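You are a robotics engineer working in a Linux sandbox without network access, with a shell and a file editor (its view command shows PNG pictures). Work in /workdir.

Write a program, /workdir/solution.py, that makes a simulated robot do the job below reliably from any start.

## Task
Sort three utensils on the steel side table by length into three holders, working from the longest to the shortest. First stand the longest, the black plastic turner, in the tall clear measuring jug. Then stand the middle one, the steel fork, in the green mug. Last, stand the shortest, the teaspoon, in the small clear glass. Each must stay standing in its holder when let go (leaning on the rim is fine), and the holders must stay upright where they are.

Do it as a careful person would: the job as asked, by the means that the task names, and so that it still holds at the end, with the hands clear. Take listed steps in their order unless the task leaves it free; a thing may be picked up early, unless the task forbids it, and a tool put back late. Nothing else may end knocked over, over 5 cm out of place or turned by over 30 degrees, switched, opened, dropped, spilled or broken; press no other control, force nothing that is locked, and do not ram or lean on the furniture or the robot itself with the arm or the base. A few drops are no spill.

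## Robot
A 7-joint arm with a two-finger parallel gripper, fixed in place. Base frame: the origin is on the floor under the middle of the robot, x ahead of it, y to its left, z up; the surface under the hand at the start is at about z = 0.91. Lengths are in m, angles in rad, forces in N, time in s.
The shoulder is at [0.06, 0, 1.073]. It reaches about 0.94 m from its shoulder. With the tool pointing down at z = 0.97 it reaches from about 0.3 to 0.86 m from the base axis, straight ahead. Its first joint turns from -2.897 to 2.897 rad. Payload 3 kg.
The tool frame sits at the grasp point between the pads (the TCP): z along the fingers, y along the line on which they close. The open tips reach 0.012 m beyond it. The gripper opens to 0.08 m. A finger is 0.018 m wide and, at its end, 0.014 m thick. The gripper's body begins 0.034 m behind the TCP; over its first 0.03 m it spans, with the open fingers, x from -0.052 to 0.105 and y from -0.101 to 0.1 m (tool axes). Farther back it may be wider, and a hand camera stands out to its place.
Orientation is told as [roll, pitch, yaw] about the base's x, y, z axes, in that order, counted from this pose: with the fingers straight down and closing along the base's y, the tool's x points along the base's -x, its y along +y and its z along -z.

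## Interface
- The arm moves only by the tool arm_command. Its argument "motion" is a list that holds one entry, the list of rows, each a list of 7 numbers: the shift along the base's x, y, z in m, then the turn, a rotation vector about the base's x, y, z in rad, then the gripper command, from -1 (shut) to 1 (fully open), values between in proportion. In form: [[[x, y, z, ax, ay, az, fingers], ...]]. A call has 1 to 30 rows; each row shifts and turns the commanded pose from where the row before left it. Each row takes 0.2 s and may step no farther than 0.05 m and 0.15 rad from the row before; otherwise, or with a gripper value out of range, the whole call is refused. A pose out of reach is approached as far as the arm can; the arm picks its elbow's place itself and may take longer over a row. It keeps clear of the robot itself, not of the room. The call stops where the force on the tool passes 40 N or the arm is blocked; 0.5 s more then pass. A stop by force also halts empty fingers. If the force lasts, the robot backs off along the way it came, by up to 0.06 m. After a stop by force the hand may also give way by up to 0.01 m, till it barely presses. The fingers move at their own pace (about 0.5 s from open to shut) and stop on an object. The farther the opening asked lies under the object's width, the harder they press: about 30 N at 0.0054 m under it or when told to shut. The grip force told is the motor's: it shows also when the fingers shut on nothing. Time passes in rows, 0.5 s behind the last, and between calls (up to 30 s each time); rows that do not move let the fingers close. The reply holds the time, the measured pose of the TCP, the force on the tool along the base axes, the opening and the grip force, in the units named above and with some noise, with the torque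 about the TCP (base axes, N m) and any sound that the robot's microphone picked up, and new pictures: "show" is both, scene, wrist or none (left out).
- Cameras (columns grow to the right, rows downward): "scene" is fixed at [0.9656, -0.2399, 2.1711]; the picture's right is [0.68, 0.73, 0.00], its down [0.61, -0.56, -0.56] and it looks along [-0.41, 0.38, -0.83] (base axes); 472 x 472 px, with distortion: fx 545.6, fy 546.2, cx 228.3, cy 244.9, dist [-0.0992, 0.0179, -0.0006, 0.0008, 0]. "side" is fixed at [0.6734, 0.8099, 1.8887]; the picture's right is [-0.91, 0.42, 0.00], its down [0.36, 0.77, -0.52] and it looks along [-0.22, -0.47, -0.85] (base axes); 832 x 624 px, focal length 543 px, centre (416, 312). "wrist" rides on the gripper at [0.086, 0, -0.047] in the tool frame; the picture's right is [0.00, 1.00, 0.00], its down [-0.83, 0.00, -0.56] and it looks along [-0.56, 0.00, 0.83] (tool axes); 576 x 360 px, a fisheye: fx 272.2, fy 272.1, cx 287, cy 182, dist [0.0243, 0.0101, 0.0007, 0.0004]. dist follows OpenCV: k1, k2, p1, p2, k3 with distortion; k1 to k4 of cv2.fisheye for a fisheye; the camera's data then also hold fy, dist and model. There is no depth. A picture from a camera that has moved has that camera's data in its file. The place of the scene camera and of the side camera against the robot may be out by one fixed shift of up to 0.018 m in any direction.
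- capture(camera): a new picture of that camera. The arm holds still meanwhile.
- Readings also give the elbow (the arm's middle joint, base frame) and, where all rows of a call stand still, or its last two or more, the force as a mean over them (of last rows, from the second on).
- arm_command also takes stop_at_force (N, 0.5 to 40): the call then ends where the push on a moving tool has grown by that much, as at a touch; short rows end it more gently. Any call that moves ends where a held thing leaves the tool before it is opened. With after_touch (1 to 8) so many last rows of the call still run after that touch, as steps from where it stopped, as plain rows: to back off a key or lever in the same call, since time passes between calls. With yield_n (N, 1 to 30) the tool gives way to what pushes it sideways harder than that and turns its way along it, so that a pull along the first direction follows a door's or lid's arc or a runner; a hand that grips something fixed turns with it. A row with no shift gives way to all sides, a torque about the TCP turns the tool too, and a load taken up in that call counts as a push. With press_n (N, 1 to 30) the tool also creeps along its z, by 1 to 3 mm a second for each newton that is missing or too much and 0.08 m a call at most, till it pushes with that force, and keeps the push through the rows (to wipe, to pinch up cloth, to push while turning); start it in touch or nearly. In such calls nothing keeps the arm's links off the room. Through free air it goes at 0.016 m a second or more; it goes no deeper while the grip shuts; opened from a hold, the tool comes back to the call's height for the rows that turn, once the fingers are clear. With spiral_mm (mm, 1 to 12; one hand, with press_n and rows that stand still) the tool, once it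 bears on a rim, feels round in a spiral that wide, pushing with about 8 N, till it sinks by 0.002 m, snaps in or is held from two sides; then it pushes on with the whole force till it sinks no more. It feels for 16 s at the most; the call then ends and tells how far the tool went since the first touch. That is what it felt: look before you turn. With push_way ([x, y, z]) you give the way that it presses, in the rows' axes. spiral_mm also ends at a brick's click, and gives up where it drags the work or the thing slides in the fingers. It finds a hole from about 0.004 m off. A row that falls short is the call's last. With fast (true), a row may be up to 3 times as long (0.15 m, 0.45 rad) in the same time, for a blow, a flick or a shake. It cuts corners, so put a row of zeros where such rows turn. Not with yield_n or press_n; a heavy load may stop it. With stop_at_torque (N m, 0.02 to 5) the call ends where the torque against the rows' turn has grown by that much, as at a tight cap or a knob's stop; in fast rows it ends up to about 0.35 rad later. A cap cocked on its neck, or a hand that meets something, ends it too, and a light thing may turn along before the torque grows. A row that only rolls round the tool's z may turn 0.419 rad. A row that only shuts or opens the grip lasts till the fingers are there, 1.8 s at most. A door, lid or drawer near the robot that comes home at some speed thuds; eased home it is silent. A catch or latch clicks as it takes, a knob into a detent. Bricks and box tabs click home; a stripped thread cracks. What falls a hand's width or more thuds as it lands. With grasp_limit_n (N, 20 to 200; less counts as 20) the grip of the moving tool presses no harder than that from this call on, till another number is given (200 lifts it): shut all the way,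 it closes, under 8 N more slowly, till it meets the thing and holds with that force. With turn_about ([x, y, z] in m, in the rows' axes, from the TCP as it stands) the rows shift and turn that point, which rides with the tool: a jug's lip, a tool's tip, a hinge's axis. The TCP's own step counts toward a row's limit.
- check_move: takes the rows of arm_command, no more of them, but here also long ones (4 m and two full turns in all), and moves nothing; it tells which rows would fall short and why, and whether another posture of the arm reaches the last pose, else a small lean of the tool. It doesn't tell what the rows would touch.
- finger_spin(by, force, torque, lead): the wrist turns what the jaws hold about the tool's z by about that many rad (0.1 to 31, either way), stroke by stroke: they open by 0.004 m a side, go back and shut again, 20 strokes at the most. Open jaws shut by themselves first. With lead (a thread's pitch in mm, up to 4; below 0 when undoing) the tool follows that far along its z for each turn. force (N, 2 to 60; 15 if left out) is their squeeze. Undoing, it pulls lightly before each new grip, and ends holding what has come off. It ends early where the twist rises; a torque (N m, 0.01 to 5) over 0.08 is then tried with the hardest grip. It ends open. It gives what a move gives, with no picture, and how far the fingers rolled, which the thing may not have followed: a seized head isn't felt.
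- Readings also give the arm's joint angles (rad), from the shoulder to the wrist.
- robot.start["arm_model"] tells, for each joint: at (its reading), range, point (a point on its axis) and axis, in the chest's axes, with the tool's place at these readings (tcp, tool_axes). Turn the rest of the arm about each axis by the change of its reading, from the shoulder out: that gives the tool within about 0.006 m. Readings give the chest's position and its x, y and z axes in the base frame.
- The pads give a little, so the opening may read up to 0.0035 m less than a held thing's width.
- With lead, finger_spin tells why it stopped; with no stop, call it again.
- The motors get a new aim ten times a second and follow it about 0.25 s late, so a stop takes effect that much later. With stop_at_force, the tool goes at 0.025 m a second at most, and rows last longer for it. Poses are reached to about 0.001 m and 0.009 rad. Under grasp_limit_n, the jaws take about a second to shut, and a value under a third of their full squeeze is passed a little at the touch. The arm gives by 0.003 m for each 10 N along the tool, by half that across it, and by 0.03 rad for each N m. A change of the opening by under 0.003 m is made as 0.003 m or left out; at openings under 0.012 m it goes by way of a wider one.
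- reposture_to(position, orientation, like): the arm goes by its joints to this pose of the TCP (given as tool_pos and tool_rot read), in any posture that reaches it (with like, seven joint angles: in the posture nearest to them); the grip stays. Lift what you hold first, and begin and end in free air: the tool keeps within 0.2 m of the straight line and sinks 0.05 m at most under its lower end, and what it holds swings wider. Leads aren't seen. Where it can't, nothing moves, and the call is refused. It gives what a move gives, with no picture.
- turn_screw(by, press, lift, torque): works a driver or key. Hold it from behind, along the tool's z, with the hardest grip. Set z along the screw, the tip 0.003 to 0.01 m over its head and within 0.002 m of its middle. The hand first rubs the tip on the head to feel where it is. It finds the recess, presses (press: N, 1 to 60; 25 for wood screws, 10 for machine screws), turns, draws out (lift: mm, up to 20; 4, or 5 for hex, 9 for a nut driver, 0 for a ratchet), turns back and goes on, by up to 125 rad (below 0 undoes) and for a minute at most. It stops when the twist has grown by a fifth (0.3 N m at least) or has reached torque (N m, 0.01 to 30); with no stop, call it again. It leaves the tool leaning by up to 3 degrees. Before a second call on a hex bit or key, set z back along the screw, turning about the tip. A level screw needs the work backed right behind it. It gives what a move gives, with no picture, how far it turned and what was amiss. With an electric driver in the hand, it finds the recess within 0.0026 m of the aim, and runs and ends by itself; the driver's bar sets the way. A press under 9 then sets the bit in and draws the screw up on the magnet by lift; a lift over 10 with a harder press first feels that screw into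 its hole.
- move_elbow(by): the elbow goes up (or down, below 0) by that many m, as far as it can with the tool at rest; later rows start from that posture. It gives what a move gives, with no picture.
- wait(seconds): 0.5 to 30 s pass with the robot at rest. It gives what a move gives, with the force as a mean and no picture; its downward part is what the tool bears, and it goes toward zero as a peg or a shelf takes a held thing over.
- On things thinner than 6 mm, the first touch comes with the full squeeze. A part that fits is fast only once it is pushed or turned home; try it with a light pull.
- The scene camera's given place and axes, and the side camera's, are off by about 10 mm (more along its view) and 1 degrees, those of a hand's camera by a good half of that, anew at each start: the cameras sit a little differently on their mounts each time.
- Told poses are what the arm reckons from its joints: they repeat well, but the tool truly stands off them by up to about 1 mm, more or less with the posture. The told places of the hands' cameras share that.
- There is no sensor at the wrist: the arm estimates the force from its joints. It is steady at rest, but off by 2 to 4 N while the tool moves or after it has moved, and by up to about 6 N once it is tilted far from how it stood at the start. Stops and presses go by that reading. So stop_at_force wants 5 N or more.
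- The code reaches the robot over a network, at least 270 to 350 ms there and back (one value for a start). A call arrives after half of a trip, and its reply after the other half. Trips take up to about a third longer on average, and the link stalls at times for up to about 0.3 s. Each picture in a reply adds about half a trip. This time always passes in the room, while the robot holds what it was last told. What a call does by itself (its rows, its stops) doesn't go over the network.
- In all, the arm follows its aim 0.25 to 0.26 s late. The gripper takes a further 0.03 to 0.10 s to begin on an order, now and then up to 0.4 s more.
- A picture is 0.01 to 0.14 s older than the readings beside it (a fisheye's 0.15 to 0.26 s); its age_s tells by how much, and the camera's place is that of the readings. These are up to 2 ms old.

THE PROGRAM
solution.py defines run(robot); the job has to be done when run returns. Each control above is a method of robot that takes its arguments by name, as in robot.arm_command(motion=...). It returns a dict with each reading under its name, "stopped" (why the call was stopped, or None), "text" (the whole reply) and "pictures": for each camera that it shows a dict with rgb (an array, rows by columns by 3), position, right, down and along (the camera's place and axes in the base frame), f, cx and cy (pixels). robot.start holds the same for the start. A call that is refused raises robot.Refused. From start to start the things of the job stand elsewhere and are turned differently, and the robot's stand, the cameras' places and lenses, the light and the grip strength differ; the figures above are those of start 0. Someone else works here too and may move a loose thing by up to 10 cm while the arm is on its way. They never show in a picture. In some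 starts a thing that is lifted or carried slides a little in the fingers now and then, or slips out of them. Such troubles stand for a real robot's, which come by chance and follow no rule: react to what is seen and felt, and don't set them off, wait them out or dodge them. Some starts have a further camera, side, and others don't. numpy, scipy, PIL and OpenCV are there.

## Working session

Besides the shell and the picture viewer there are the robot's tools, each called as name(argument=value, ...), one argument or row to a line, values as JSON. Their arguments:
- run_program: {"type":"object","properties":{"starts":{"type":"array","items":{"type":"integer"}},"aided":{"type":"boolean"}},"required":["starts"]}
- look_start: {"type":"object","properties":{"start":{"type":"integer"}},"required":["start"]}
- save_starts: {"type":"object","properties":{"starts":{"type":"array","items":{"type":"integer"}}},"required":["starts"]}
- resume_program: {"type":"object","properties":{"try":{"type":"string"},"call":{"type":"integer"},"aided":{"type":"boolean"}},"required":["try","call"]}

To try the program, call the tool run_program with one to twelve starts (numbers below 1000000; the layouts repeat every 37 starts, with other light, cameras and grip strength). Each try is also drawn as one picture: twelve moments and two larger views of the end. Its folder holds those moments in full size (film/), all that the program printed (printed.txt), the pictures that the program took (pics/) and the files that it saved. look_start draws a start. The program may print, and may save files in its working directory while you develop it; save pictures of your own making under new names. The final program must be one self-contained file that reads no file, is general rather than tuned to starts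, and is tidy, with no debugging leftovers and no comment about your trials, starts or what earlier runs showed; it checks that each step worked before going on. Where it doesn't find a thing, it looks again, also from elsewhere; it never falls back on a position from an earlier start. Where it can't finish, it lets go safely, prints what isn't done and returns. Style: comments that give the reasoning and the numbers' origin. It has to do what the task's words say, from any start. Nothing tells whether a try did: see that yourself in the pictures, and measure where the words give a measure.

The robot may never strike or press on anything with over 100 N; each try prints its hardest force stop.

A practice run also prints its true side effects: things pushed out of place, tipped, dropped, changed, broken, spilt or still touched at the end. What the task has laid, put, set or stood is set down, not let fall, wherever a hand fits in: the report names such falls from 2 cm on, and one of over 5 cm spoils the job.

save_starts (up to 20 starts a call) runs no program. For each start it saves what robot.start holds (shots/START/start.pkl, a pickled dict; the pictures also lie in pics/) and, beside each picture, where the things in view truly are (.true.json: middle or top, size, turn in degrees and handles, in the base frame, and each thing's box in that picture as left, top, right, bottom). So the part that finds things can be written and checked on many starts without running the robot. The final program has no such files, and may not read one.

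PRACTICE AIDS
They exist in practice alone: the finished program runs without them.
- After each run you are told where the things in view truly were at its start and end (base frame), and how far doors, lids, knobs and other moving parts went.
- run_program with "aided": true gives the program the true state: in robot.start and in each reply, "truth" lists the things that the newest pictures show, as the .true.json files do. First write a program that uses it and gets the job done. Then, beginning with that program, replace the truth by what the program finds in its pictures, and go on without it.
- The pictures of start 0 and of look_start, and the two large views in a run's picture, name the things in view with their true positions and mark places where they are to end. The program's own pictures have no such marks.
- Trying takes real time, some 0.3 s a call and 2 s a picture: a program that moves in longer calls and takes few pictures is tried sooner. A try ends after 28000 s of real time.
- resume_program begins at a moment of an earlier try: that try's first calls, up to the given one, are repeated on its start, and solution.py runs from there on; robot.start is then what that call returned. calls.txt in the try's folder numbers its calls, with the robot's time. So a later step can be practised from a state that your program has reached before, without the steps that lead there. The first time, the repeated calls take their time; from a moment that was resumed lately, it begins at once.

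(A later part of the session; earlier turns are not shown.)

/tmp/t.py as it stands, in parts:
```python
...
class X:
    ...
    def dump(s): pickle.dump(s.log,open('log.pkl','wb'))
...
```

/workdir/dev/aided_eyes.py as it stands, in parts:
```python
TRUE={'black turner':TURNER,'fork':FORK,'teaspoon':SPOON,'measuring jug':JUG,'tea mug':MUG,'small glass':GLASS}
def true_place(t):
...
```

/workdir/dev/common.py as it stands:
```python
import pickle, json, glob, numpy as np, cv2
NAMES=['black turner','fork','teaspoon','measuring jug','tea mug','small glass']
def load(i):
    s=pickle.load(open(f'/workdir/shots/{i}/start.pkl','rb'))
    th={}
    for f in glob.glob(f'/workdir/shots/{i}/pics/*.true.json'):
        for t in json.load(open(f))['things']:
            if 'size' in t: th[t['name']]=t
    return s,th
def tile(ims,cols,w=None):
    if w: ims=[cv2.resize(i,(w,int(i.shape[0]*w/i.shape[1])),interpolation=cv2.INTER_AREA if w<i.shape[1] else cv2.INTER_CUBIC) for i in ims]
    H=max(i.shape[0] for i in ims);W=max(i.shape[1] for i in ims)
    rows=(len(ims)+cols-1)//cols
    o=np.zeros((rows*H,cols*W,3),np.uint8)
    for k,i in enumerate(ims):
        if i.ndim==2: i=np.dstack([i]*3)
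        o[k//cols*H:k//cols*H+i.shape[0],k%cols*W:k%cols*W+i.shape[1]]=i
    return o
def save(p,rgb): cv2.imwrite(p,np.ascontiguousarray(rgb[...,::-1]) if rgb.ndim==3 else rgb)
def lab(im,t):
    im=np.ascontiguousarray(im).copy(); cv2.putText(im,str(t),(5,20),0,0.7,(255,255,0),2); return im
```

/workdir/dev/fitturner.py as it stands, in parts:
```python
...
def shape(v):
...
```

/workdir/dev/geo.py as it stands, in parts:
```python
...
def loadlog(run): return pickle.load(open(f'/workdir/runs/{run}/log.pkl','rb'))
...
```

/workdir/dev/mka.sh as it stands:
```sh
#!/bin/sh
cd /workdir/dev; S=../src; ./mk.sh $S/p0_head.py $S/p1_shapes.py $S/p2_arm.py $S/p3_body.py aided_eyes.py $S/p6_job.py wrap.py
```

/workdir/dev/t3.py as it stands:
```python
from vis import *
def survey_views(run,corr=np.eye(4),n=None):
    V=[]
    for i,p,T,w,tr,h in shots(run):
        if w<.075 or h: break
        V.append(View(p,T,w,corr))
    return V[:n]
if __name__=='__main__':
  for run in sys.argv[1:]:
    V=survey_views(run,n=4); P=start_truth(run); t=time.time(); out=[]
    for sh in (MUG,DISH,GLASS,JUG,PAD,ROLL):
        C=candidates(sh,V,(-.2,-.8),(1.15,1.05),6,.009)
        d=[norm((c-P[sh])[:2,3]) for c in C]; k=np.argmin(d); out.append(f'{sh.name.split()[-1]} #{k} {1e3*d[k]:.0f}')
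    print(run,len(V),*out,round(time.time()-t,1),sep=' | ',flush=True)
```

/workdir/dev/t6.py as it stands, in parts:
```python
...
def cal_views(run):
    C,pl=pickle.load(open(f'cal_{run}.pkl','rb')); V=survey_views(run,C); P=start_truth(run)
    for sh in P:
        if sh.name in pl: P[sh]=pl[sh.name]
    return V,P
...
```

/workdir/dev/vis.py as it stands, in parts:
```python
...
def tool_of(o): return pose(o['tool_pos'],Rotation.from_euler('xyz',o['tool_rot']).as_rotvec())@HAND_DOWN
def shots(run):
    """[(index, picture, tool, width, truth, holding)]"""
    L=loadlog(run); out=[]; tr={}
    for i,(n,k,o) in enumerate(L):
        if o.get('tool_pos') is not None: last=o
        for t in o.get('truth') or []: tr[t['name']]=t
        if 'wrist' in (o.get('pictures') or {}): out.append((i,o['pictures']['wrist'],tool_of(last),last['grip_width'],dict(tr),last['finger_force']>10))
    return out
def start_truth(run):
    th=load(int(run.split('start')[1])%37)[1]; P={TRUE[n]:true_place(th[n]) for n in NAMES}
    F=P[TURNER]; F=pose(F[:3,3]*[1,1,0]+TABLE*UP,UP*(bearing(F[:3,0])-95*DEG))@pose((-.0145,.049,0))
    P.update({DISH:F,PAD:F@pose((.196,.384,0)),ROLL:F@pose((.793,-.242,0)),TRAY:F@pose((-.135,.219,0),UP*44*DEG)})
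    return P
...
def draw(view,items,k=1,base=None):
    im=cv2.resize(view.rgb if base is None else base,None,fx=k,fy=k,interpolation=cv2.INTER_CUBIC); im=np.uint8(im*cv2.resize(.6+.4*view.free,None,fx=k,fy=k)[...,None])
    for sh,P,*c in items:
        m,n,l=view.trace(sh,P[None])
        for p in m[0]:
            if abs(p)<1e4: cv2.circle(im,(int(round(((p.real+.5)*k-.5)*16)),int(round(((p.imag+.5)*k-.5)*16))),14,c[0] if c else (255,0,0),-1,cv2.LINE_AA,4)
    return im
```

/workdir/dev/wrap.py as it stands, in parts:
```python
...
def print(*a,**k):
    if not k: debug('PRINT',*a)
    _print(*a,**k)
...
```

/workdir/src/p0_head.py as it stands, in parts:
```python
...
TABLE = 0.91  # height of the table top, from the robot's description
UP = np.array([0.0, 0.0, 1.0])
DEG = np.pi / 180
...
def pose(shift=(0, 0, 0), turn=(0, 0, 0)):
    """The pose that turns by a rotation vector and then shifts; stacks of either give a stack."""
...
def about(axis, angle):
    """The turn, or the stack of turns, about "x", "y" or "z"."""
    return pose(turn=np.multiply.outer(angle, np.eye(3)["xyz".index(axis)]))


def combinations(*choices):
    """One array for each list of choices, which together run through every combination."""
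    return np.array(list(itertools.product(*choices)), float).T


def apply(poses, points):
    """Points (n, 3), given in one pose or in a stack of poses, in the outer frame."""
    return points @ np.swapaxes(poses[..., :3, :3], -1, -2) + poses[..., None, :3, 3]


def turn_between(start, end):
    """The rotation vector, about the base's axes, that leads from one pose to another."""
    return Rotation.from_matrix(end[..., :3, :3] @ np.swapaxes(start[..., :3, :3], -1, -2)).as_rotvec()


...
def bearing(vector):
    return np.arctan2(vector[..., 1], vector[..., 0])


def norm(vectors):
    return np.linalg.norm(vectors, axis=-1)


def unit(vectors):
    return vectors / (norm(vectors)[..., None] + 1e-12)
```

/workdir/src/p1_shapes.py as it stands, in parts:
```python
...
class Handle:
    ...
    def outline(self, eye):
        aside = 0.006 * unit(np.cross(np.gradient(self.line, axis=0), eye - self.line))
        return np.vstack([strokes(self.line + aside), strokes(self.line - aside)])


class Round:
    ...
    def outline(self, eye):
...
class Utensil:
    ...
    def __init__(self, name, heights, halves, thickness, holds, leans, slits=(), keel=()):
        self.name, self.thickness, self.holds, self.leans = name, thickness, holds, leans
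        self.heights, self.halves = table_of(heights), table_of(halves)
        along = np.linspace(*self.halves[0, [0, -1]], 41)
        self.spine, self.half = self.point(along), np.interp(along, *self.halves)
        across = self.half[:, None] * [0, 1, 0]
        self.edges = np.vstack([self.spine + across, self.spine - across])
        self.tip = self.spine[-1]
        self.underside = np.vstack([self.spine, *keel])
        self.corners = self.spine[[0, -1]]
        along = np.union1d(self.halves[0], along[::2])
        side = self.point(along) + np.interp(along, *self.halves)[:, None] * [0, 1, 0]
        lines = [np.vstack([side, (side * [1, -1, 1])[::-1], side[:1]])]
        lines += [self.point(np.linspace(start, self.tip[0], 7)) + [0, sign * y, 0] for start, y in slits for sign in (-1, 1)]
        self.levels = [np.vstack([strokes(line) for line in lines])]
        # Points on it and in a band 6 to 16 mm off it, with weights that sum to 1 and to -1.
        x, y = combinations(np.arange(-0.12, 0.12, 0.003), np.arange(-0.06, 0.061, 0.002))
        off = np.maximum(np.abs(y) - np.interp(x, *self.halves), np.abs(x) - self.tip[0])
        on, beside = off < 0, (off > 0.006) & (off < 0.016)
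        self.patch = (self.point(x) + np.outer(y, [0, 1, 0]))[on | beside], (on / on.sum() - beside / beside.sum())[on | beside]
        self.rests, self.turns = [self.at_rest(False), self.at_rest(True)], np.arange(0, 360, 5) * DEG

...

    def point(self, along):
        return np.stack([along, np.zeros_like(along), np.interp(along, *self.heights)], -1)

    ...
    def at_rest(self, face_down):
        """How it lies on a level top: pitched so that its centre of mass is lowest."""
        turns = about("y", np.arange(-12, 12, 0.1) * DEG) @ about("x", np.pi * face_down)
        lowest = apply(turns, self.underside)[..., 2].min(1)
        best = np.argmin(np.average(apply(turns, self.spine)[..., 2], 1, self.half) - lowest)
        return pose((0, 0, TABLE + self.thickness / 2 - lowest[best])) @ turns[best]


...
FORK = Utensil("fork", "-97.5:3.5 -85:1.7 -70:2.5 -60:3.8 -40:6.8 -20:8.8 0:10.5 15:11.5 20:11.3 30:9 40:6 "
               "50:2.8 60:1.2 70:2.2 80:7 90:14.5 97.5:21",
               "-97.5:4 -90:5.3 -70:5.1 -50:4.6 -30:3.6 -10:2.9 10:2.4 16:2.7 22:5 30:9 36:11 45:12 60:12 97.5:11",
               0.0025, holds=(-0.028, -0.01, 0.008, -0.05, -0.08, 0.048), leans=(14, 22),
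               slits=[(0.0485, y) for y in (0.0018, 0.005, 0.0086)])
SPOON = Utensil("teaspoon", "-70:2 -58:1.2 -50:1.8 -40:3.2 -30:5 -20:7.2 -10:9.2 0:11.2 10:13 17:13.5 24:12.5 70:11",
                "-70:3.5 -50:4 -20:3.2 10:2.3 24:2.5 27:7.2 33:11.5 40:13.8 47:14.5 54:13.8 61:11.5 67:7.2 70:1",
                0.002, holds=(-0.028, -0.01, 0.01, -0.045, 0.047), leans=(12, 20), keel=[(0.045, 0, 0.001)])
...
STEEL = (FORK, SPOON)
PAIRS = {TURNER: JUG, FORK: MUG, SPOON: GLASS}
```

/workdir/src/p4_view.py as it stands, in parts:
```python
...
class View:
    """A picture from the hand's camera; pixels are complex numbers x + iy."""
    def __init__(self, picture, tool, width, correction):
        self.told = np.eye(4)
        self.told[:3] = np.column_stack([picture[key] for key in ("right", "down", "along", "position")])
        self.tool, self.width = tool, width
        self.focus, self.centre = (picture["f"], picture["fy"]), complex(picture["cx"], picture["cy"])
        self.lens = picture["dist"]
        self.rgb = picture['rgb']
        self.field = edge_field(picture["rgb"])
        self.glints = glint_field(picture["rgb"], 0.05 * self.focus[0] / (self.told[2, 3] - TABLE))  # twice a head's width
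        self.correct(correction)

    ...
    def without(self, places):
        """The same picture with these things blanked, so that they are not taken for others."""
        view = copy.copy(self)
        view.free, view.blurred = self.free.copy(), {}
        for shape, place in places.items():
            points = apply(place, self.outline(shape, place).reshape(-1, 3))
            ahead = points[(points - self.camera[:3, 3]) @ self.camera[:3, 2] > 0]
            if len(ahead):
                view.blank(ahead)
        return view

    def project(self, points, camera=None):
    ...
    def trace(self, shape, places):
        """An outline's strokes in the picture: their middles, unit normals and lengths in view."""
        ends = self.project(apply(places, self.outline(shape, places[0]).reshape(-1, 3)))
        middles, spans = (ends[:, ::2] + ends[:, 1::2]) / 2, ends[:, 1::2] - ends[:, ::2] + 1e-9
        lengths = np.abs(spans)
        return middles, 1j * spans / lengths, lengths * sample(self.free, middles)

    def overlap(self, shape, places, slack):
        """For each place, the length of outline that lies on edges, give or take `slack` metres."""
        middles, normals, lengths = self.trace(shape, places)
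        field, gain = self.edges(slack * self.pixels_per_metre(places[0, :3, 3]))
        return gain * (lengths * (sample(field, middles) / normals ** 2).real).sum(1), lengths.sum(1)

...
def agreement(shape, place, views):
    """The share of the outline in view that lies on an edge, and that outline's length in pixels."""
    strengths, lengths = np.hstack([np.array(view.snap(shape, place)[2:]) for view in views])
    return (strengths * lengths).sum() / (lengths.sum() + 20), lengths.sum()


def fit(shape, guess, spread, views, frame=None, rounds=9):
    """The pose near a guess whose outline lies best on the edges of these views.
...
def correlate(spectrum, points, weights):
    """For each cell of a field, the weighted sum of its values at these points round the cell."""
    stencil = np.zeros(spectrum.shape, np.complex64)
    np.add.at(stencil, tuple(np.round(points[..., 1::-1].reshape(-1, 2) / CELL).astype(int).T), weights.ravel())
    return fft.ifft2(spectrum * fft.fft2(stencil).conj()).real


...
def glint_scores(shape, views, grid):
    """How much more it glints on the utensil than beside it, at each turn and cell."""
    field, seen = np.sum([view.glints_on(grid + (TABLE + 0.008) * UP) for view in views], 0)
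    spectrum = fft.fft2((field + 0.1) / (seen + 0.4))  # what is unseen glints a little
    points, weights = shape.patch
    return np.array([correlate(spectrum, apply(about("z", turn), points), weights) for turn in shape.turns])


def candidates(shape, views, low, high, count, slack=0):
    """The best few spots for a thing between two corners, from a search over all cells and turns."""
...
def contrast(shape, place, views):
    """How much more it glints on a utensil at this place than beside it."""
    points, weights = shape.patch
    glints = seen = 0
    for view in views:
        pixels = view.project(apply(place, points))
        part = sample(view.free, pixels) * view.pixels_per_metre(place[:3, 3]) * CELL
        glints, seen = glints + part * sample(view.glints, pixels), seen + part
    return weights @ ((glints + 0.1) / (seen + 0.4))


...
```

View /workdir/dev/a.png

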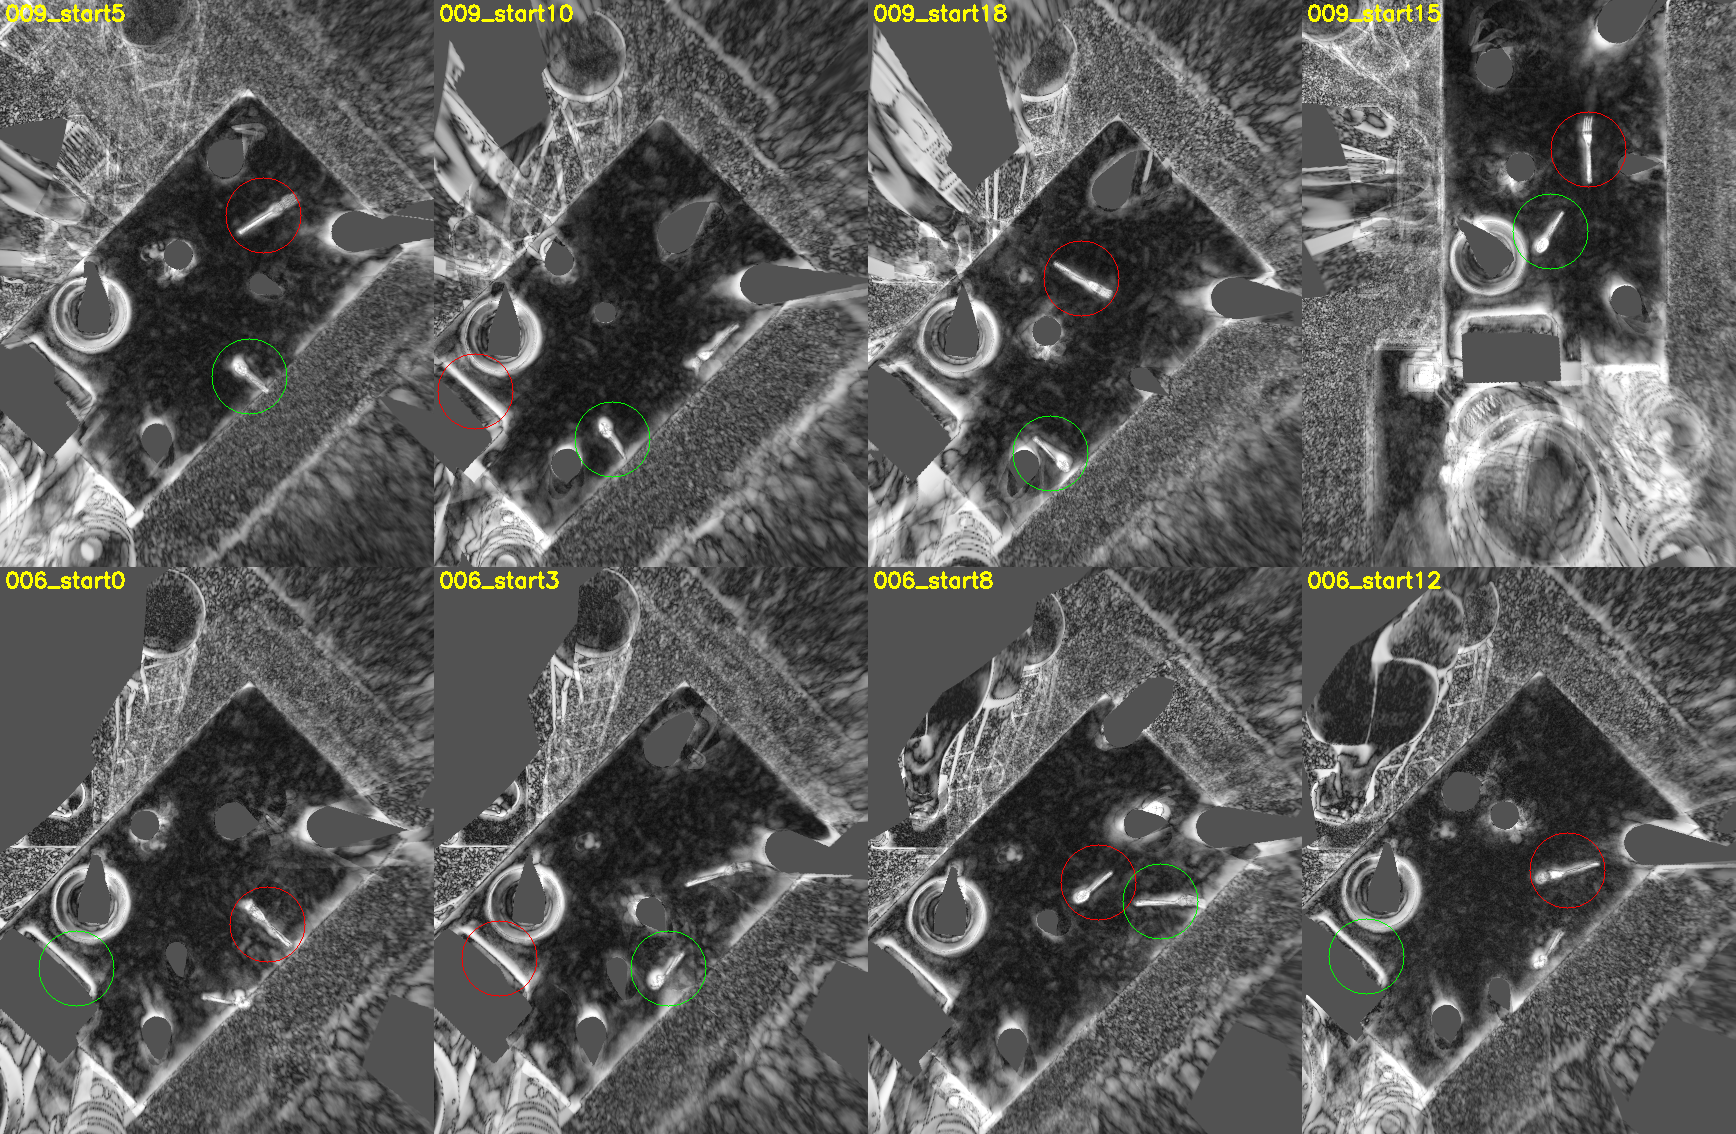

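```bash
cd /workdir/src; python - <<'E'
s=open('p1_shapes.py').read()
a=s.index('        # Points on it and in a band'); b=s.index('        self.rests, self.turns = [self.at_rest(False)')
s=s[:a]+s[b:]
s=s.replace('''    def point(self, along):''','''    def patches(self):
        """Points on and round it, and rows of weights that each tell a part of it from the table nearby.

        Five parts along it are set against bands beside them, and both ends against what lies beyond.
        """
        x, y = combinations(np.arange(-0.125, 0.125, 0.003), np.arange(-0.03, 0.031, 0.002))
        aside, beyond = np.abs(y) - np.interp(x, *self.halves), np.abs(x) - self.tip[0]
        fifth = np.floor(2.5 * (x / self.tip[0] + 1))
        parts = [((fifth == k) & (aside < 0), (fifth == k) & (aside > 0.005) & (aside < 0.015)) for k in range(5)]
        parts += [((end * x > 0) & (aside < 0) & (beyond < 0) & (beyond > -0.02),
                   (end * x > 0) & (np.abs(y) < 0.005) & (beyond > 0.006) & (beyond < 0.022)) for end in (-1, 1)]
        weights = np.array([on / on.sum() - off / off.sum() for on, off in parts])
        used = weights.any(0)
        return (self.point(x) + np.outer(y, [0, 1, 0]))[used], weights[:, used]

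    def point(self, along):''')
s=s.replace('''        self.rests, self.turns = [self.at_rest(False)''','''        self.patch_points, self.patch_weights = self.patches()
        self.rests, self.turns = [self.at_rest(False)''')
open('p1_shapes.py','w').write(s)
s=open('p4_view.py').read()
s=s.replace('''    points, weights = shape.patch
    return np.array([correlate(spectrum, apply(about("z", turn), points), weights) for turn in shape.turns])''','''    return np.array([correlate(spectrum, apply(about("z", turn), shape.patch_points), shape.patch_weights.mean(0))
                     for turn in shape.turns])''')
s=s.replace('''    points, weights = shape.patch
    glints = seen = 0
    for view in views:
        pixels = view.project(apply(place, points))''','''    glints = seen = 0
    for view in views:
        pixels = view.project(apply(place, shape.patch_points))''')
s=s.replace('''    return weights @ ((glints + 0.1) / (seen + 0.4))''','''    return shape.patch_weights @ np.log((glints + 0.1) / (seen + 0.4) + 0.05)''')
s=s.replace("fft.fft2((field + 0.1) / (seen + 0.4))","fft.fft2(np.log((field + 0.1) / (seen + 0.4) + 0.05))")
s=s.replace("0.05 * self.focus[0] / (self.told[2, 3] - TABLE))  # twice a head's width","0.04 * self.focus[0] / (self.told[2, 3] - TABLE))")
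s=s.replace('''            points = apply(place, self.outline(shape, place).reshape(-1, 3))
            ahead = points[(points - self.camera[:3, 3]) @ self.camera[:3, 2] > 0]
''','''            points = self.outline(shape, place).reshape(-1, 3)
            points = apply(place, np.vstack([points, points * [1, 1, 0]]))
            ahead = points[unit(points - self.camera[:3, 3]) @ self.camera[:3, 2] > 0.2]
''')
open('p4_view.py','w').write(s)
E
cd ../dev; cat > t13.py <<'E'
from t6 import *
R=[]
for run in sys.argv[1:]:
    V,P=cal_views(run); Tr=start_truth(run)
    W=[v.without({s:p for s,p in P.items() if s not in STEEL}) for v in V]
    for sh in STEEL:
        rows=[]
        for k,c in enumerate(candidates(sh,W,(-.1,-.6),(1.2,1.1),8)):
            p0=c@sh.rests[0]; p=fit(sh,p0,(.003,.003,0,0,0,.03),W,rounds=5)
            e=norm(apply(p,sh.spine)-apply(Tr[sh],sh.spine)).max(); e0=norm(apply(p0,sh.spine)-apply(Tr[sh],sh.spine)).max()
            R.append((run,sh.name,k,e0,e,contrast(sh,p0,W),contrast(sh,p,W),agreement(sh,p,W)))
pickle.dump(R,open(f'r13_{sys.argv[1]}.pkl','wb'))
E
export OMP_NUM_THREADS=1; rm -f r13*; (timeout 500 python t13.py 009_start{2,4,5,7,10,14,15,18} & timeout 500 python t13.py 006_start{0,1,3,5,8,12,15,18}; wait)
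cat > t14.py <<'E'
import pickle,glob,numpy as np,itertools
R=sum((pickle.load(open(f,'rb')) for f in glob.glob('r13*')),[])
for key,g in itertools.groupby(R,lambda r:r[:2]):
    g=list(g); t=min(g,key=lambda r:r[4]); o=[r for r in g if r[4]>.025]
    s=lambda r: r[6].mean()+.5*r[6].min()+r[7][0]
    f=max(o,key=s)
    d=lambda r: f"#{r[2]} e{1e3*r[3]:.0f}>{1e3*r[4]:.0f} {' '.join('%2.0f'%(10*x) for x in r[6])} a{100*r[7][0]:.0f} s{s(r):.2f}"
    print(key[0][2:].replace('_start','/'),key[1][:2],d(t),'|',d(f))
E
python t14.py
```

```text
6/0 fo #0 e6>3  8  5  4  8  9  3  9 a33 s1.15 | #2 e198>197  5  5  3  5  5 12  5 a32 s1.02
6/0 te #2 e10>12  2  4  2  1  5 10  8 a43 s0.94 | #7 e303>307  9  6  2  7  9  2  2 a39 s0.99
6/1 fo #0 e7>3 10  8  5  8  9  8  8 a26 s1.29 | #1 e195>199  4  4  6  9  6 10  9 a28 s1.14
6/1 te #0 e11>7  9  3  3  7  7 11  8 a36 s1.19 | #1 e200>203 10  9  6  7 10  7  3 a36 s1.28
6/3 fo #0 e7>7 11  6  3  6  4 13  2 a30 s1.03 | #1 e201>197  3  4  3  8  9  4  7 a32 s0.98
6/3 te #2 e8>4  5  5  4  3  6  8 13 a44 s1.21 | #0 e429>432 10  7  4  5  7 11  3 a43 s1.28
6/5 fo #0 e14>9 11  9  6  6  8 13 11 a33 s1.51 | #1 e202>201  5  5  5  9 10  6  7 a32 s1.22
6/5 te #3 e13>5  3  4  4  7  6  6 10 a34 s1.07 | #0 e494>496 10  9  6  7  7 14  0 a40 s1.19
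6/8 fo #0 e11>10 10  9  5  7  5 11 -0 a30 s0.94 | #3 e882>882  5  6  7  4  7  7 10 a30 s1.13
6/8 te #0 e4>1 12 10  8  9  9 16 11 a50 s1.96 | #1 e143>143  4  5  8  8  8 11  8 a30 s1.22
6/12 fo #0 e4>3 10  5  5  7  8 12  7 a31 s1.33 | #3 e851>849  7 10  7 11  5  4 12 a25 s1.21
6/12 te #1 e280>286  6  5  3  7  8  7  3 a34 s1.05 | #2 e941>947  7  6  7  4  4  5  7 a53 s1.34
6/15 fo #0 e10>6 11  9  6  9  7 14  7 a35 s1.57 | #1 e199>199  4  4  5 11  8 11 13 a32 s1.32
6/15 te #0 e6>1 13  9  7 10 10 14 12 a49 s1.92 | #1 e377>380 10 10  6  5  7 12  1 a43 s1.23
6/18 fo #0 e2>1 11  6  5  9  9 14 10 a38 s1.54 | #1 e197>195  5  5  5  8 10 10 11 a33 s1.31
6/18 te #0 e558>554 11  8  4  5  8 14  2 a45 s1.31 | #0 e558>554 11  8  4  5  8 14  2 a45 s1.31
9/2 fo #0 e1>1 11  8  8 10  9 15 11 a42 s1.85 | #1 e195>198  5  5  8  8  8 11 10 a32 s1.34
9/2 te #0 e6>1 12 10  7 10  9 14  7 a44 s1.79 | #1 e217>213 11  9  6  6 10 14  1 a41 s1.29
9/4 fo #0 e6>4 12  8  6 11 10 14 11 a36 s1.71 | #1 e196>197  6  6  6  9  9 11  7 a30 s1.33
9/4 te #0 e2>1 13 12  9 11 11 13 10 a49 s2.10 | #2 e142>141  5  6  9  8  7 13  8 a29 s1.34
9/5 fo #0 e8>5 11  8  5  6  8 15  9 a43 s1.58 | #1 e199>198  5  4  4 10 11  6 10 a35 s1.27
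9/5 te #2 e13>6  4  7  4  7  6  9 10 a35 s1.25 | #0 e493>495 11 10  6  7  8 15  1 a48 s1.35
9/7 fo #0 e9>3 10  5  5  8  7 14 12 a32 s1.42 | #1 e197>196  3  3  6  8  7 13  8 a28 s1.13
9/7 te #1 e20>15  9  7  3  3  6  9 11 a39 s1.24 | #0 e472>470  9  6  4  6  9 12  4 a38 s1.29
9/10 fo #0 e16>18  9  6  3  5  4 10 10 a27 s1.13 | #1 e201>203  1  2  4  8  6  9  6 a26 s0.87
9/10 te #0 e18>22  9 10  6  5  8  2 12 a29 s1.16 | #1 e528>520  9  6  4  5  8  5  3 a42 s1.12
9/14 fo #0 e6>2 10  8  6  9 10  8 10 a35 s1.51 | #1 e199>200  4  5  5  6  4 10  3 a26 s0.98
9/14 te #0 e7>3 11 10  6  5  6 13 12 a46 s1.61 | #1 e482>484 11  9  6  5  9  5  0 a34 s0.99
9/15 fo #0 e8>1 12 11  8 10  9 15 10 a39 s1.88 | #1 e196>196  4  7  8 10  9 10 11 a32 s1.40
9/15 te #0 e4>1 13  9  6  9  9 15 10 a49 s1.81 | #1 e375>377 12 11  9  7 10 15  2 a42 s1.48
9/18 fo #0 e2>3 13  8  5 10  9 15 14 a34 s1.62 | #1 e199>201  5  5  6  9  9 13  8 a30 s1.32
9/18 te #1 e538>537  9  8  4  6  8  3 12 a26 s1.10 | #0 e554>554 13 10  5  6  8 16  1 a40 s1.29p1_shapes:131: RuntimeWarning: invalid value encountered in divide
p1_shapes:131: RuntimeWarning: invalid value encountered in divide
```

```bash
cd /workdir/src; sed -i 's/np.arange(-0.03, 0.031, 0.002))$/np.arange(-0.06, 0.061, 0.002))/' p1_shapes.py; cd ../dev; cat > t15.py <<'E'
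from t6 import *
NAME={v:k for k,v in TRUE.items()}
rng=np.random.default_rng(1)
def apart(sh,a,b): return norm(apply(a,sh.spine)-apply(b,sh.spine)).max()
def ref(sh,g,v,s=.006):
    p=fit(sh,g,(s,s,0,0,0,8*s),[v]); 
    return fit(sh,p,(.001,.001,.001,.1,.01,.01),[v],frame=p)
for run in sys.argv[1:]:
    C,pl=pickle.load(open(f'cal_{run}.pkl','rb'))
    for i,p,T,w,tr,h in shots(run):
        if h or w>.07: continue
        for sh in PAIRS:
            if NAME[sh] not in tr: continue
            P=true_place(tr[NAME[sh]])
            if abs(P[2,0])>.5: continue
            v=View(p,T,w,C); d=norm(v.camera[:3,3]-P[:3,3]); m,n,l=v.trace(sh,P[None])
            if d>.36 or (l[0]>0).mean()<.5: continue
            g=pose(P[:3,3]+rng.normal(size=3)*[.005,.005,0],UP*rng.normal()*.04)@pose(-P[:3,3])@P
            q=ref(sh,g,v); f=lambda s,q: '%2.0f'%(100*agreement(s,q,[v])[0])+(',%2.0f,%2.0f'%(10*contrast(s,q,[v]).mean(),10*contrast(s,q,[v]).min()) if s in STEEL else '')
            flat=pose(P[:3,3]*[1,1,0],UP*bearing(P[:3,0])); W=[(sh,flat@sh.rests[1]),(sh,flat@about('z',np.pi)@sh.rests[0])]
            if sh in STEEL:
                o=FORK if sh is SPOON else SPOON; W+=[(o,flat@pose((s*.0275,0,0))@o.rests[0]) for s in (-1,1)]
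            e=np.linalg.inv(P)@q
            print(run[9:],i,sh.name[:2],f'd{100*d:.0f} v{100*(l[0]>0).mean():.0f} e{1e3*e[0,3]:.0f},{1e3*e[1,3]:.0f},{np.degrees(e[1,0]):.0f}',f(sh,q),'|',' '.join(f(s,ref(s,g,v)) for s,g in W),flush=True)
E
export OMP_NUM_THREADS=1; (timeout 500 python t15.py 009_start{5,7,18} > o1.txt & timeout 500 python t15.py 009_start{10,14,15} > o2.txt; wait); cat o1.txt o2.txt | sort -k3,3 -s
```

```text
5 118 fo d17 v100 e0,-2,-0 56,10, 8 | 52, 9, 5 42, 8, 6 41, 8,-0 42, 7,-0
5 120 fo d12 v82 e-5,-1,0 57, 6,-0 | 61, 7,-0 45, 5, 1 44, 7,-2 49, 7,-3
7 97 fo d19 v100 e2,-0,0 48, 9, 7 | 52,10, 8 34, 5, 2 47, 8, 2 29, 6, 1
7 99 fo d13 v93 e1,-1,0 61, 7, 3 | 57, 6,-0 37, 5, 3 41, 7, 0 34, 5, 0
18 84 fo d18 v99 e2,0,-0 53, 6, 3 | 50, 7, 3 37, 5, 0 35, 5, 1 28, 5,-2
18 86 fo d12 v83 e-1,0,-0 61, 6, 1 | 58, 6, 0 39, 4,-0 43, 7, 1 36, 4, 0
10 81 fo d14 v60 e-1,-0,0 55, 6, 0 | 48, 6, 0 28, 4,-0 39, 5, 0 39, 2,-3
10 83 fo d9 v60 e5,0,0 64, 6, 0 | 36, 6, 0 32, 3,-0 30, 7, 2 36, 0,-6
10 96 fo d18 v100 e4,-0,0 62,10, 5 | 59, 9, 4 34, 7, 1 43, 6,-1 40, 5,-0
10 98 fo d13 v89 e4,0,0 63, 6,-0 | 56, 6,-0 41, 4, 1 38, 4,-2 35, 6, 4
14 78 fo d14 v60 e3,-0,-0 68, 4, 0 | 64, 4, 0 30, 2,-0 46, 4, 2 48, 3,-0
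14 80 fo d9 v60 e0,-1,0 68, 4, 0 | 54, 4, 0 32, 1,-0 39, 4, 0 41, 1,-0
14 96 fo d17 v100 e-1,-1,-0 50, 8, 6 | 52, 8, 6 33, 5, 2 43, 7, 2 45, 6,-2
14 98 fo d12 v80 e-0,-1,-0 57, 5,-0 | 51, 6,-0 44, 3, 0 37, 5,-1 47, 8, 1
15 96 fo d18 v100 e1,1,-0 66, 9, 6 | 63, 8, 3 33, 7, 6 39, 7, 0 52, 5,-0
15 98 fo d13 v57 e-5,0,0 62, 6, 0 | 63, 5, 0 32, 5,-0 55, 7, 3 52, 4, 0
15 112 fo d18 v100 e-0,-1,0 62, 8, 6 | 61, 7, 2 41, 6, 2 44, 6, 2 50, 6, 1
15 114 fo d13 v93 e1,-0,0 65, 7,-0 | 62, 7,-0 41, 6, 1 37, 8, 2 44, 8,-1
5 65 te d35 v52 e3,-3,-1 37, 1,-0 | 34, 2,-0 24, 1,-0 30, 2,-0 12, 2,-0
5 144 te d17 v92 e2,1,-0 43, 9, 8 | 36, 7, 4 24, 6, 3 23, 6, 1 21, 3,-4
5 146 te d14 v66 e2,1,0 57, 5,-0 | 53, 7, 2 24, 4, 0 27, 3,-0 43, 4, 0
5 162 te d18 v100 e-0,1,-0 50,10, 7 | 44,10, 6 28, 5,-0 26, 4,-5 19, 6,-4
5 164 te d12 v95 e3,1,0 43, 9, 6 | 46, 8, 4 32, 4,-1 29, 5,-0 25, 4, 0
7 122 te d36 v84 e-3,0,-2 47, 7, 4 | 31, 7,-0 27, 4, 0 28, 4,-0 44, 5, 0
7 126 te d18 v100 e-0,-1,-0 55, 8, 6 | 50, 6, 1 35, 6, 2 28, 6, 0 29, 4,-1
7 128 te d12 v80 e-12,-11,-1 49, 6, 2 | 44, 5, 3 32, 3, 0 43, 3,-2 41, 4, 0
7 133 te d28 v100 e2,-1,2 50,11, 7 | 46,10, 7 27, 7, 3 28, 8,-0 19, 6, 0
7 139 te d18 v100 e-0,-0,1 48, 8, 2 | 44, 8, 3 31, 6,-1 27, 6, 1 25, 3, 0
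7 141 te d13 v100 e-0,-1,1 46, 6, 1 | 49, 8, 3 36, 5, 2 28, 4,-0 27, 3, 0
18 112 te d20 v100 e1,0,-0 53, 8, 3 | 45, 7, 3 31, 4, 2 30, 5,-0 18, 6, 1
18 121 te d28 v100 e0,0,-1 47, 9, 3 | 47, 9, 4 27, 6, 2 28, 5,-0 20, 5,-1
18 128 te d19 v100 e-1,0,-0 51,11, 7 | 54,11, 7 28, 5, 1 30, 5,-3 21, 2,-8
18 130 te d13 v100 e1,0,-1 57, 8, 6 | 53, 9, 7 33, 6, 1 34, 6,-0 23, 2,-2
10 49 te d29 v100 e2,-1,0 37, 7, 3 | 26, 5,-1 23, 4, 1 25, 4,-1 12,-2,-6
10 51 te d26 v53 e2,-1,0 45, 3,-0 | 37, 3,-0 18, 1,-3 25, 2,-2 11,-2,-7
10 129 te d18 v94 e1,-0,-0 50, 9, 5 | 47, 9, 6 26, 3, 1 26, 7, 2 28, 3,-1
10 131 te d14 v52 e4,1,1 53, 4,-0 | 50, 4,-0 22, 3,-0 30, 3, 0 37, 3, 0
10 147 te d18 v100 e-1,1,-0 54, 9, 5 | 53, 8, 4 36, 5,-0 29, 5,-1 19, 4,-3
10 149 te d13 v98 e2,1,-0 47,10, 8 | 49, 9, 6 32, 3,-0 30, 6,-0 24, 5,-2
14 116 te d35 v88 e2,0,2 44, 6, 0 | 42, 9, 6 30, 4,-3 27, 5,-0 25, 4,-0
14 125 te d15 v95 e2,-1,0 53, 7, 5 | 49, 6, 1 31, 5,-1 27, 4,-1 39, 4,-1
14 127 te d10 v86 e1,-2,1 60, 2,-2 | 50, 5,-1 39, 5, 1 32, 3,-0 44, 3,-1
15 71 te d23 v97 e1,-1,-1 52, 4, 1 | 37, 2,-2 29, 3,-0 30, 3,-0 23, 4,-1
15 73 te d18 v95 e2,-2,-2 51, 4,-0 | 37, 2,-0 33, 1,-3 24, 3,-0 25, 5, 1
15 130 te d32 v100 e1,1,-2 43, 9, 6 | 20, 3,-1 23, 4,-1 23, 4,-0 22, 5,-7
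15 140 te d18 v100 e1,-1,-0 52, 9, 6 | 47, 9, 6 27, 5, 1 30, 3,-11 24, 6, 1
15 142 te d13 v100 e0,-1,-0 58, 9, 4 | 54, 7, 2 38, 6, 2 33, 6,-0 28, 4,-2
5 46 tu d21 v58 e-3,-1,0 82 | 52 29
5 65 tu d18 v97 e1,0,0 89 | 63 27
5 67 tu d13 v78 e0,0,-0 86 | 59 29
5 77 tu d28 v100 e0,-0,-1 85 | 61 24
5 79 tu d28 v100 e0,1,-0 88 | 76 25
5 87 tu d18 v95 e1,0,-0 90 | 70 29
5 89 tu d13 v78 e1,0,-0 85 | 61 29
7 44 tu d22 v77 e-1,0,0 81 | 58 25
7 62 tu d20 v100 e-0,0,0 89 | 67 30
7 64 tu d14 v78 e-1,0,0 86 | 64 38
18 30 tu d22 v78 e-1,0,1 78 | 55 26
18 47 tu d20 v100 e-0,0,0 87 | 63 26
18 49 tu d14 v78 e-0,0,0 81 | 62 35
10 30 tu d22 v67 e-2,0,0 81 | 52 25
10 49 tu d19 v100 e0,1,-0 90 | 69 26
10 51 tu d13 v78 e-0,1,-0 87 | 64 28
14 32 tu d20 v58 e-2,0,1 77 | 54 29
14 50 tu d18 v92 e1,-0,0 86 | 64 28
14 52 tu d12 v75 e1,-0,0 82 | 55 32
15 53 tu d22 v62 e-2,-1,-1 78 | 49 26
15 71 tu d19 v100 e0,1,0 88 | 63 23
15 73 tu d14 v82 e-0,0,1 75 | 65 29
```

```bash
cd /workdir/dev; cat > t16.py <<'E'
from t6 import *
NAME={v:k for k,v in TRUE.items()}
rng=np.random.default_rng(1)
def apart(sh,a,b): return norm(apply(a,sh.spine)-apply(b,sh.spine)).max()
def held_views(run):
    C,pl=pickle.load(open(f'cal_{run}.pkl','rb')); L=loadlog(run); tr={}; held=None; out=[]
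    for i,(n,k,o) in enumerate(L):
        if o.get('tool_pos') is not None:
            last=o; T=tool_of(o); hold=o['finger_force']>10 and o['grip_width']>.001
            if hold and held is None:
                sh=min(PAIRS,key=lambda s:norm(apply(true_place(tr[NAME[s]]),s.spine)-T[:3,3]).min()); held=np.linalg.inv(T)@true_place(tr[NAME[sh]])
                way=held[:3,0]; held=pose(turn=np.cross(way,unit(way*[1,0,1])))@held; sp=apply(held,sh.spine); held=pose(sp[norm(sp).argmin()]*[0,-1,0])@held
            if not hold: held=None
        for t in o.get('truth') or []: tr[t['name']]=t
        if held is not None and 'wrist' in (o.get('pictures') or {}): out.append((i,sh,held,View(o['pictures']['wrist'],T,last['grip_width'],C),tr[NAME[sh]],{s:pl[s.name] for s in PAIRS.values()}))
    return out
def tip_err(sh,P,t):
    e=apply(P,np.vstack([sh.edges,sh.underside])); return 1e3*(e[:,2].min()-t['foot_top_z'][0]),1e3*norm(((e.min(0)+e.max(0))/2-t['centre'])[:2])
if __name__=='__main__':
  for run in sys.argv[1:]:
    for i,sh,held,v,t,H in held_views(run):
        P=v.tool@held; fr=P.copy(); fr[:3,3]=v.tool[:3,3]; o=[]
        for g in (P,fr@pose((.004,0,0),(0,.15,0))@np.linalg.inv(fr)@P):
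            q=fit(sh,g,(.003,.0007,.002,.1,.08,.015),[v],frame=fr); d=np.linalg.inv(fr)@q@np.linalg.inv(P)@fr
            o.append('x%.0f z%.0f r%.0f p%.0f a%.0f tip%.0f e%.0f,%.0f'%(1e3*d[0,3],1e3*d[2,3],*np.degrees(turn_between(np.eye(4),d)[:2]),100*agreement(sh,q,[v])[0],1e3*apart(sh,P,q),*tip_err(sh,q,t)))
        print(run[9:],i,sh.name[:2],'a%.0f e%.0f,%.0f'%(100*agreement(sh,P,[v])[0],*tip_err(sh,P,t)),*o,sep='|')
E
export OMP_NUM_THREADS=1; (timeout 500 python t16.py 009_start{5,7} > o1.txt & timeout 500 python t16.py 009_start{10,14} > o2.txt; wait); cat o1.txt o2.txt | sort -t'|' -k3,3 -s
```

```text
5|127|fo|a55 e10,4|x-1 z1 r-1 p3 a61 tip5 e8,3|x2 z-0 r-3 p11 a48 tip24 e-2,4
5|129|fo|a29 e3,4|x1 z1 r2 p4 a58 tip7 e1,2|x1 z-0 r1 p3 a57 tip8 e1,1
5|131|fo|a35 e3,3|x2 z-0 r0 p4 a56 tip8 e-0,1|x2 z0 r-1 p4 a56 tip9 e-1,1
5|133|fo|a17 e3,4|x-1 z-1 r-9 p5 a22 tip11 e2,4|x2 z-1 r-2 p13 a20 tip29 e-1,13
7|109|fo|a62 e11,6|x2 z-1 r-0 p1 a55 tip4 e7,6|x4 z0 r-3 p9 a54 tip19 e-1,2
7|112|fo|a62 e4,4|x2 z-1 r-0 p3 a65 tip8 e0,1|x3 z-2 r0 p7 a58 tip18 e-1,3
7|114|fo|a59 e3,4|x3 z-2 r-0 p7 a62 tip18 e-2,3|x3 z-1 r-0 p8 a62 tip18 e-2,3
7|116|fo|a21 e3,4|x-6 z-0 r-5 p5 a23 tip12 e8,2|x6 z-0 r-2 p11 a23 tip26 e-5,9
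10|108|fo|a52 e11,2|x2 z-1 r1 p-0 a55 tip3 e9,2|x1 z0 r-2 p7 a51 tip15 e3,4
10|112|fo|a53 e3,1|x-1 z-1 r2 p0 a56 tip2 e4,1|x-0 z1 r0 p10 a46 tip21 e1,6
10|114|fo|a56 e1,1|x-5 z-0 r-1 p3 a54 tip9 e5,2|x-3 z2 r0 p6 a54 tip11 e2,1
10|116|fo|a13 e1,1|x5 z-1 r-7 p0 a16 tip6 e-4,3|x6 z-1 r-6 p9 a17 tip22 e-7,7
14|105|fo|a36 e9,3|x0 z-0 r-4 p6 a53 tip14 e3,4|x2 z0 r-4 p7 a53 tip15 e1,4
14|107|fo|a45 e2,3|x0 z-0 r-2 p0 a59 tip1 e2,3|x1 z0 r1 p7 a50 tip16 e-0,2
14|109|fo|a47 e2,3|x3 z-1 r-1 p0 a60 tip3 e-1,3|x3 z-1 r-4 p9 a46 tip20 e-3,7
14|111|fo|a15 e2,2|x3 z1 r-2 p-3 a29 tip8 e1,5|x4 z-0 r-5 p13 a22 tip29 e-4,14
5|175|te|a36 e6,3|x-3 z-3 r3 p3 a61 tip8 e6,2|x-3 z-3 r3 p3 a60 tip8 e5,2
5|179|te|a25 e0,5|x-3 z-3 r2 p3 a57 tip9 e2,1|x-3 z-2 r3 p3 a57 tip9 e2,2
5|181|te|a32 e-1,5|x-3 z-3 r2 p2 a63 tip8 e2,2|x-3 z-3 r2 p3 a63 tip9 e2,2
5|183|te|a25 e-1,5|x-6 z0 r-11 p-10 a48 tip18 e8,9|x-7 z-0 r0 p7 a57 tip15 e5,2
7|152|te|a26 e10,3|x5 z-3 r-3 p12 a43 tip24 e-5,9|x5 z-3 r-6 p13 a44 tip26 e-5,9
7|154|te|a27 e3,1|x0 z-2 r-9 p4 a60 tip10 e2,6|x0 z-1 r-10 p4 a60 tip10 e2,5
7|156|te|a28 e3,1|x0 z-2 r-6 p4 a50 tip10 e2,5|x0 z-1 r-11 p4 a54 tip9 e2,4
7|158|te|a24 e3,1|x-2 z-1 r-7 p7 a46 tip14 e5,6|x-3 z-2 r-6 p9 a40 tip18 e5,6
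10|160|te|a37 e8,3|x0 z-1 r-7 p3 a52 tip6 e6,4|x0 z0 r-5 p4 a51 tip6 e5,4
10|162|te|a40 e2,0|x0 z0 r-5 p4 a50 tip7 e1,2|x1 z1 r-4 p5 a49 tip7 e1,1
10|164|te|a42 e2,1|x0 z-1 r-6 p3 a57 tip6 e1,3|x0 z-0 r-5 p3 a57 tip6 e1,2
10|166|te|a23 e2,1|x-3 z-0 r-13 p-9 a45 tip15 e8,3|x-3 z0 r-1 p5 a47 tip9 e4,3
14|137|te|a37 e11,3|x1 z-0 r6 p1 a68 tip3 e9,2|x1 z-0 r5 p1 a68 tip3 e9,2
14|140|te|a26 e3,2|x-0 z-2 r7 p1 a55 tip4 e3,3|x-0 z-1 r5 p2 a54 tip4 e2,3
14|142|te|a25 e2,2|x0 z-2 r3 p1 a59 tip4 e2,3|x0 z-2 r3 p2 a59 tip4 e2,3
14|144|te|a31 e2,3|x4 z-1 r-5 p1 a50 tip5 e-2,2|x4 z0 r-0 p2 a51 tip5 e-2,2
5|98|tu|a46 e2,7|x-5 z3 r-0 p-2 a84 tip11 e10,11|x2 z5 r-3 p5 a72 tip13 e-4,8
5|102|tu|a72 e1,1|x-4 z3 r0 p-0 a83 tip6 e5,5|x1 z5 r3 p5 a79 tip11 e-1,7
5|104|tu|a68 e1,2|x-4 z3 r1 p-1 a82 tip8 e6,6|x-3 z3 r0 p1 a85 tip4 e4,2
5|106|tu|a68 e0,2|x-3 z3 r0 p0 a86 tip5 e4,4|x1 z5 r2 p4 a83 tip10 e-1,7
7|76|tu|a50 e1,13|x-2 z2 r-1 p-1 a82 tip5 e5,15|x-1 z2 r-1 p-0 a83 tip4 e4,15
7|81|tu|a60 e1,1|x-1 z2 r-0 p-1 a83 tip5 e2,5|x3 z5 r-4 p4 a74 tip9 e-2,5
7|83|tu|a51 e0,1|x-1 z2 r-1 p-1 a82 tip4 e2,4|x2 z5 r-2 p5 a76 tip12 e-2,7
7|85|tu|a52 e1,2|x-3 z2 r-2 p-2 a76 tip10 e5,9|x2 z5 r-2 p4 a76 tip10 e-1,5
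10|61|tu|a70 e2,13|x-3 z3 r0 p-1 a86 tip7 e7,16|x2 z5 r-2 p4 a83 tip7 e-2,14
10|66|tu|a68 e-1,1|x-2 z5 r0 p1 a88 tip6 e2,2|x-2 z4 r0 p0 a86 tip4 e2,1
10|68|tu|a74 e1,2|x-2 z3 r-1 p-0 a88 tip4 e4,4|x-1 z5 r1 p2 a88 tip5 e2,1
10|70|tu|a73 e0,1|x-3 z3 r-0 p0 a87 tip5 e3,4|x2 z4 r1 p5 a77 tip12 e-2,7
14|59|tu|a53 e2,14|x-5 z3 r-1 p-4 a82 tip16 e13,18|x3 z7 r-4 p5 a70 tip10 e-3,16
14|63|tu|a55 e1,1|x-5 z3 r-1 p-4 a83 tip16 e8,10|x3 z6 r-5 p5 a68 tip11 e-2,7
14|65|tu|a60 e1,1|x-5 z4 r-1 p-3 a83 tip14 e8,9|x3 z6 r-3 p5 a70 tip10 e-1,6
14|67|tu|a56 e1,0|x2 z5 r-3 p4 a73 tip7 e-1,4|x2 z6 r-3 p4 a74 tip8 e-1,5
```

```bash
cd /workdir/dev; cat > t17.py <<'E'
from t6 import *
NAME={v:k for k,v in TRUE.items()}
def leaning(shape,holder):
    way,spin,off=combinations(np.arange(0,360,15)*DEG,np.arange(0,360,45)*DEG,(-.8,-.4,0,.4))
    (floor_r,rim_r),(floor,rim)=holder.inside
    tips=off[:,None]*floor_r*np.eye(3)[0]+floor*UP
    lean=np.arctan2(rim_r-.004-tips[:,0],rim-floor)
    neck=shape.point(np.array(shape.tip[0]-(rim-floor)))
    axis=shape.tip-neck
    base=about('y',np.pi/2-np.arctan2(-axis[2],axis[0]))@pose(-shape.tip)
    return about('z',way)@pose(tips)@about('y',lean)@about('z',spin)@base
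def standing(sh,H,V):
    ho=PAIRS[sh]; W=[v.without({ho:H}) for v in V] if ho.wall=='opaque' else V
    G=H@leaning(sh,ho)
    on,l=np.sum([v.overlap(sh,G,.002) for v in W],0)
    sc=on/np.sqrt(l+100); out=[]
    for k in range(4):
        g=G[sc.argmax()]; sc[norm(apply(G,sh.corners)[:,0]-apply(g,sh.corners)[0])<.012]=-9
        out.append(fit(sh,g,(.003,.003,.003,.25,.04,.04),W,frame=g))
    b=max(out,key=lambda q:(agreement(sh,q,W)[0]-.15)*agreement(sh,q,W)[1]**.5)
    return b,agreement(sh,b,W),W
if __name__=='__main__':
  ims=[]
  for run in sys.argv[1:]:
    C,pl=pickle.load(open(f'cal_{run}.pkl','rb')); S=shots(run); done=set()
    for k,(i,p,T,w,tr,h) in enumerate(S):
        for sh in PAIRS:
            t=tr.get(NAME[sh])
            if t and not h and sh not in done and abs(true_place(t)[2,0])>.6 and k+1<len(S):
                done.add(sh); V=[View(s[1],s[2],s[3],C) for s in S[k:k+2]]; t=S[k+1][4][NAME[sh]]; H=pl[PAIRS[sh].name]
                q,a,W=standing(sh,H,V); e=apply(q,np.vstack([sh.edges,sh.underside])); err=1e3*((e.min(0)+e.max(0))/2-t['centre'])
                E=sorted([View(s[1],s[2],s[3],C) for s in S[:8]],key=lambda v:-agreement(PAIRS[sh],H,[v])[1])[:2]
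                o=[standing(sh,H,[v])[1] for v in V]
                print(run[9:],i,sh.name[:2],np.round(err),'a%.2f %.0f'%a,'single %.2f %.0f, %.2f %.0f'%(*o[0],*o[1]),'empty %.2f %.0f'%standing(sh,H,E)[1],flush=True)
                ims+=[draw(v,[(sh,q)]) for v in W]
  save(f'a{sys.argv[1][9:]}.png',tile(ims,6,320))
E
export OMP_NUM_THREADS=1; (timeout 500 python t17.py 009_start{5,7,15} > o1.txt & timeout 500 python t17.py 009_start{10,14,18} > o2.txt; wait); cat o1.txt o2.txt | sort -k3,3 -s; python -c "
from common import *
cv2.imwrite('a.png',np.vstack([cv2.imread('a5.png'),cv2.imread('a10.png')]))"
```

```text
5 136 fo [ 5. -3.  3.] a0.61 495 single 0.66 502, 0.55 183 empty 0.21 138
7 119 fo [-4.  6. -1.] a0.58 430 single 0.62 259, 0.54 206 empty 0.34 148
15 130 fo [-1. -3.  6.] a0.66 494 single 0.71 311, 0.62 176 empty 0.18 138
10 119 fo [55.  8. 12.] a0.65 568 single 0.69 504, 0.64 214 empty 0.29 231
14 114 fo [ 6. -6.  0.] a0.60 478 single 0.65 299, 0.51 169 empty 0.22 248
18 104 fo [-3.  5.  4.] a0.60 452 single 0.66 253, 0.60 175 empty 0.22 199
5 186 te [ 29. -39.  18.] a0.56 340 single 0.56 340, 0.53 127 empty 0.11 49
7 161 te [ 0. -1.  6.] a0.53 288 single 0.63 317, 0.53 115 empty 0.13 172
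15 157 te [-6.  8.  8.] a0.48 305 single 0.53 186, 0.42 103 empty 0.11 84
10 169 te [44.  2. 20.] a0.59 360 single 0.61 344, 0.58 112 empty 0.16 190
14 147 te [-6.  4. -1.] a0.59 280 single 0.62 235, 0.41 132 empty 0.26 208
18 147 te [-5.  1. -2.] a0.48 257 single 0.49 159, 0.40 105 empty 0.31 112
5 109 tu [-11.  10.   0.] a0.87 854 single 0.89 383, 0.85 473 empty 0.29 370
7 88 tu [-10.  12.   1.] a0.84 838 single 0.84 384, 0.81 448 empty 0.32 438
15 90 tu [ 9. -7. -4.] a0.68 863 single 0.79 385, 0.81 464 empty 0.27 266
10 73 tu [-7. 11.  1.] a0.83 868 single 0.78 417, 0.77 458 empty 0.19 461
14 70 tu [-7. 11.  1.] a0.87 850 single 0.89 376, 0.82 475 empty 0.22 528
18 71 tu [-8.  3. -5.] a0.64 795 single 0.71 402, 0.81 448 empty 0.43 263
```

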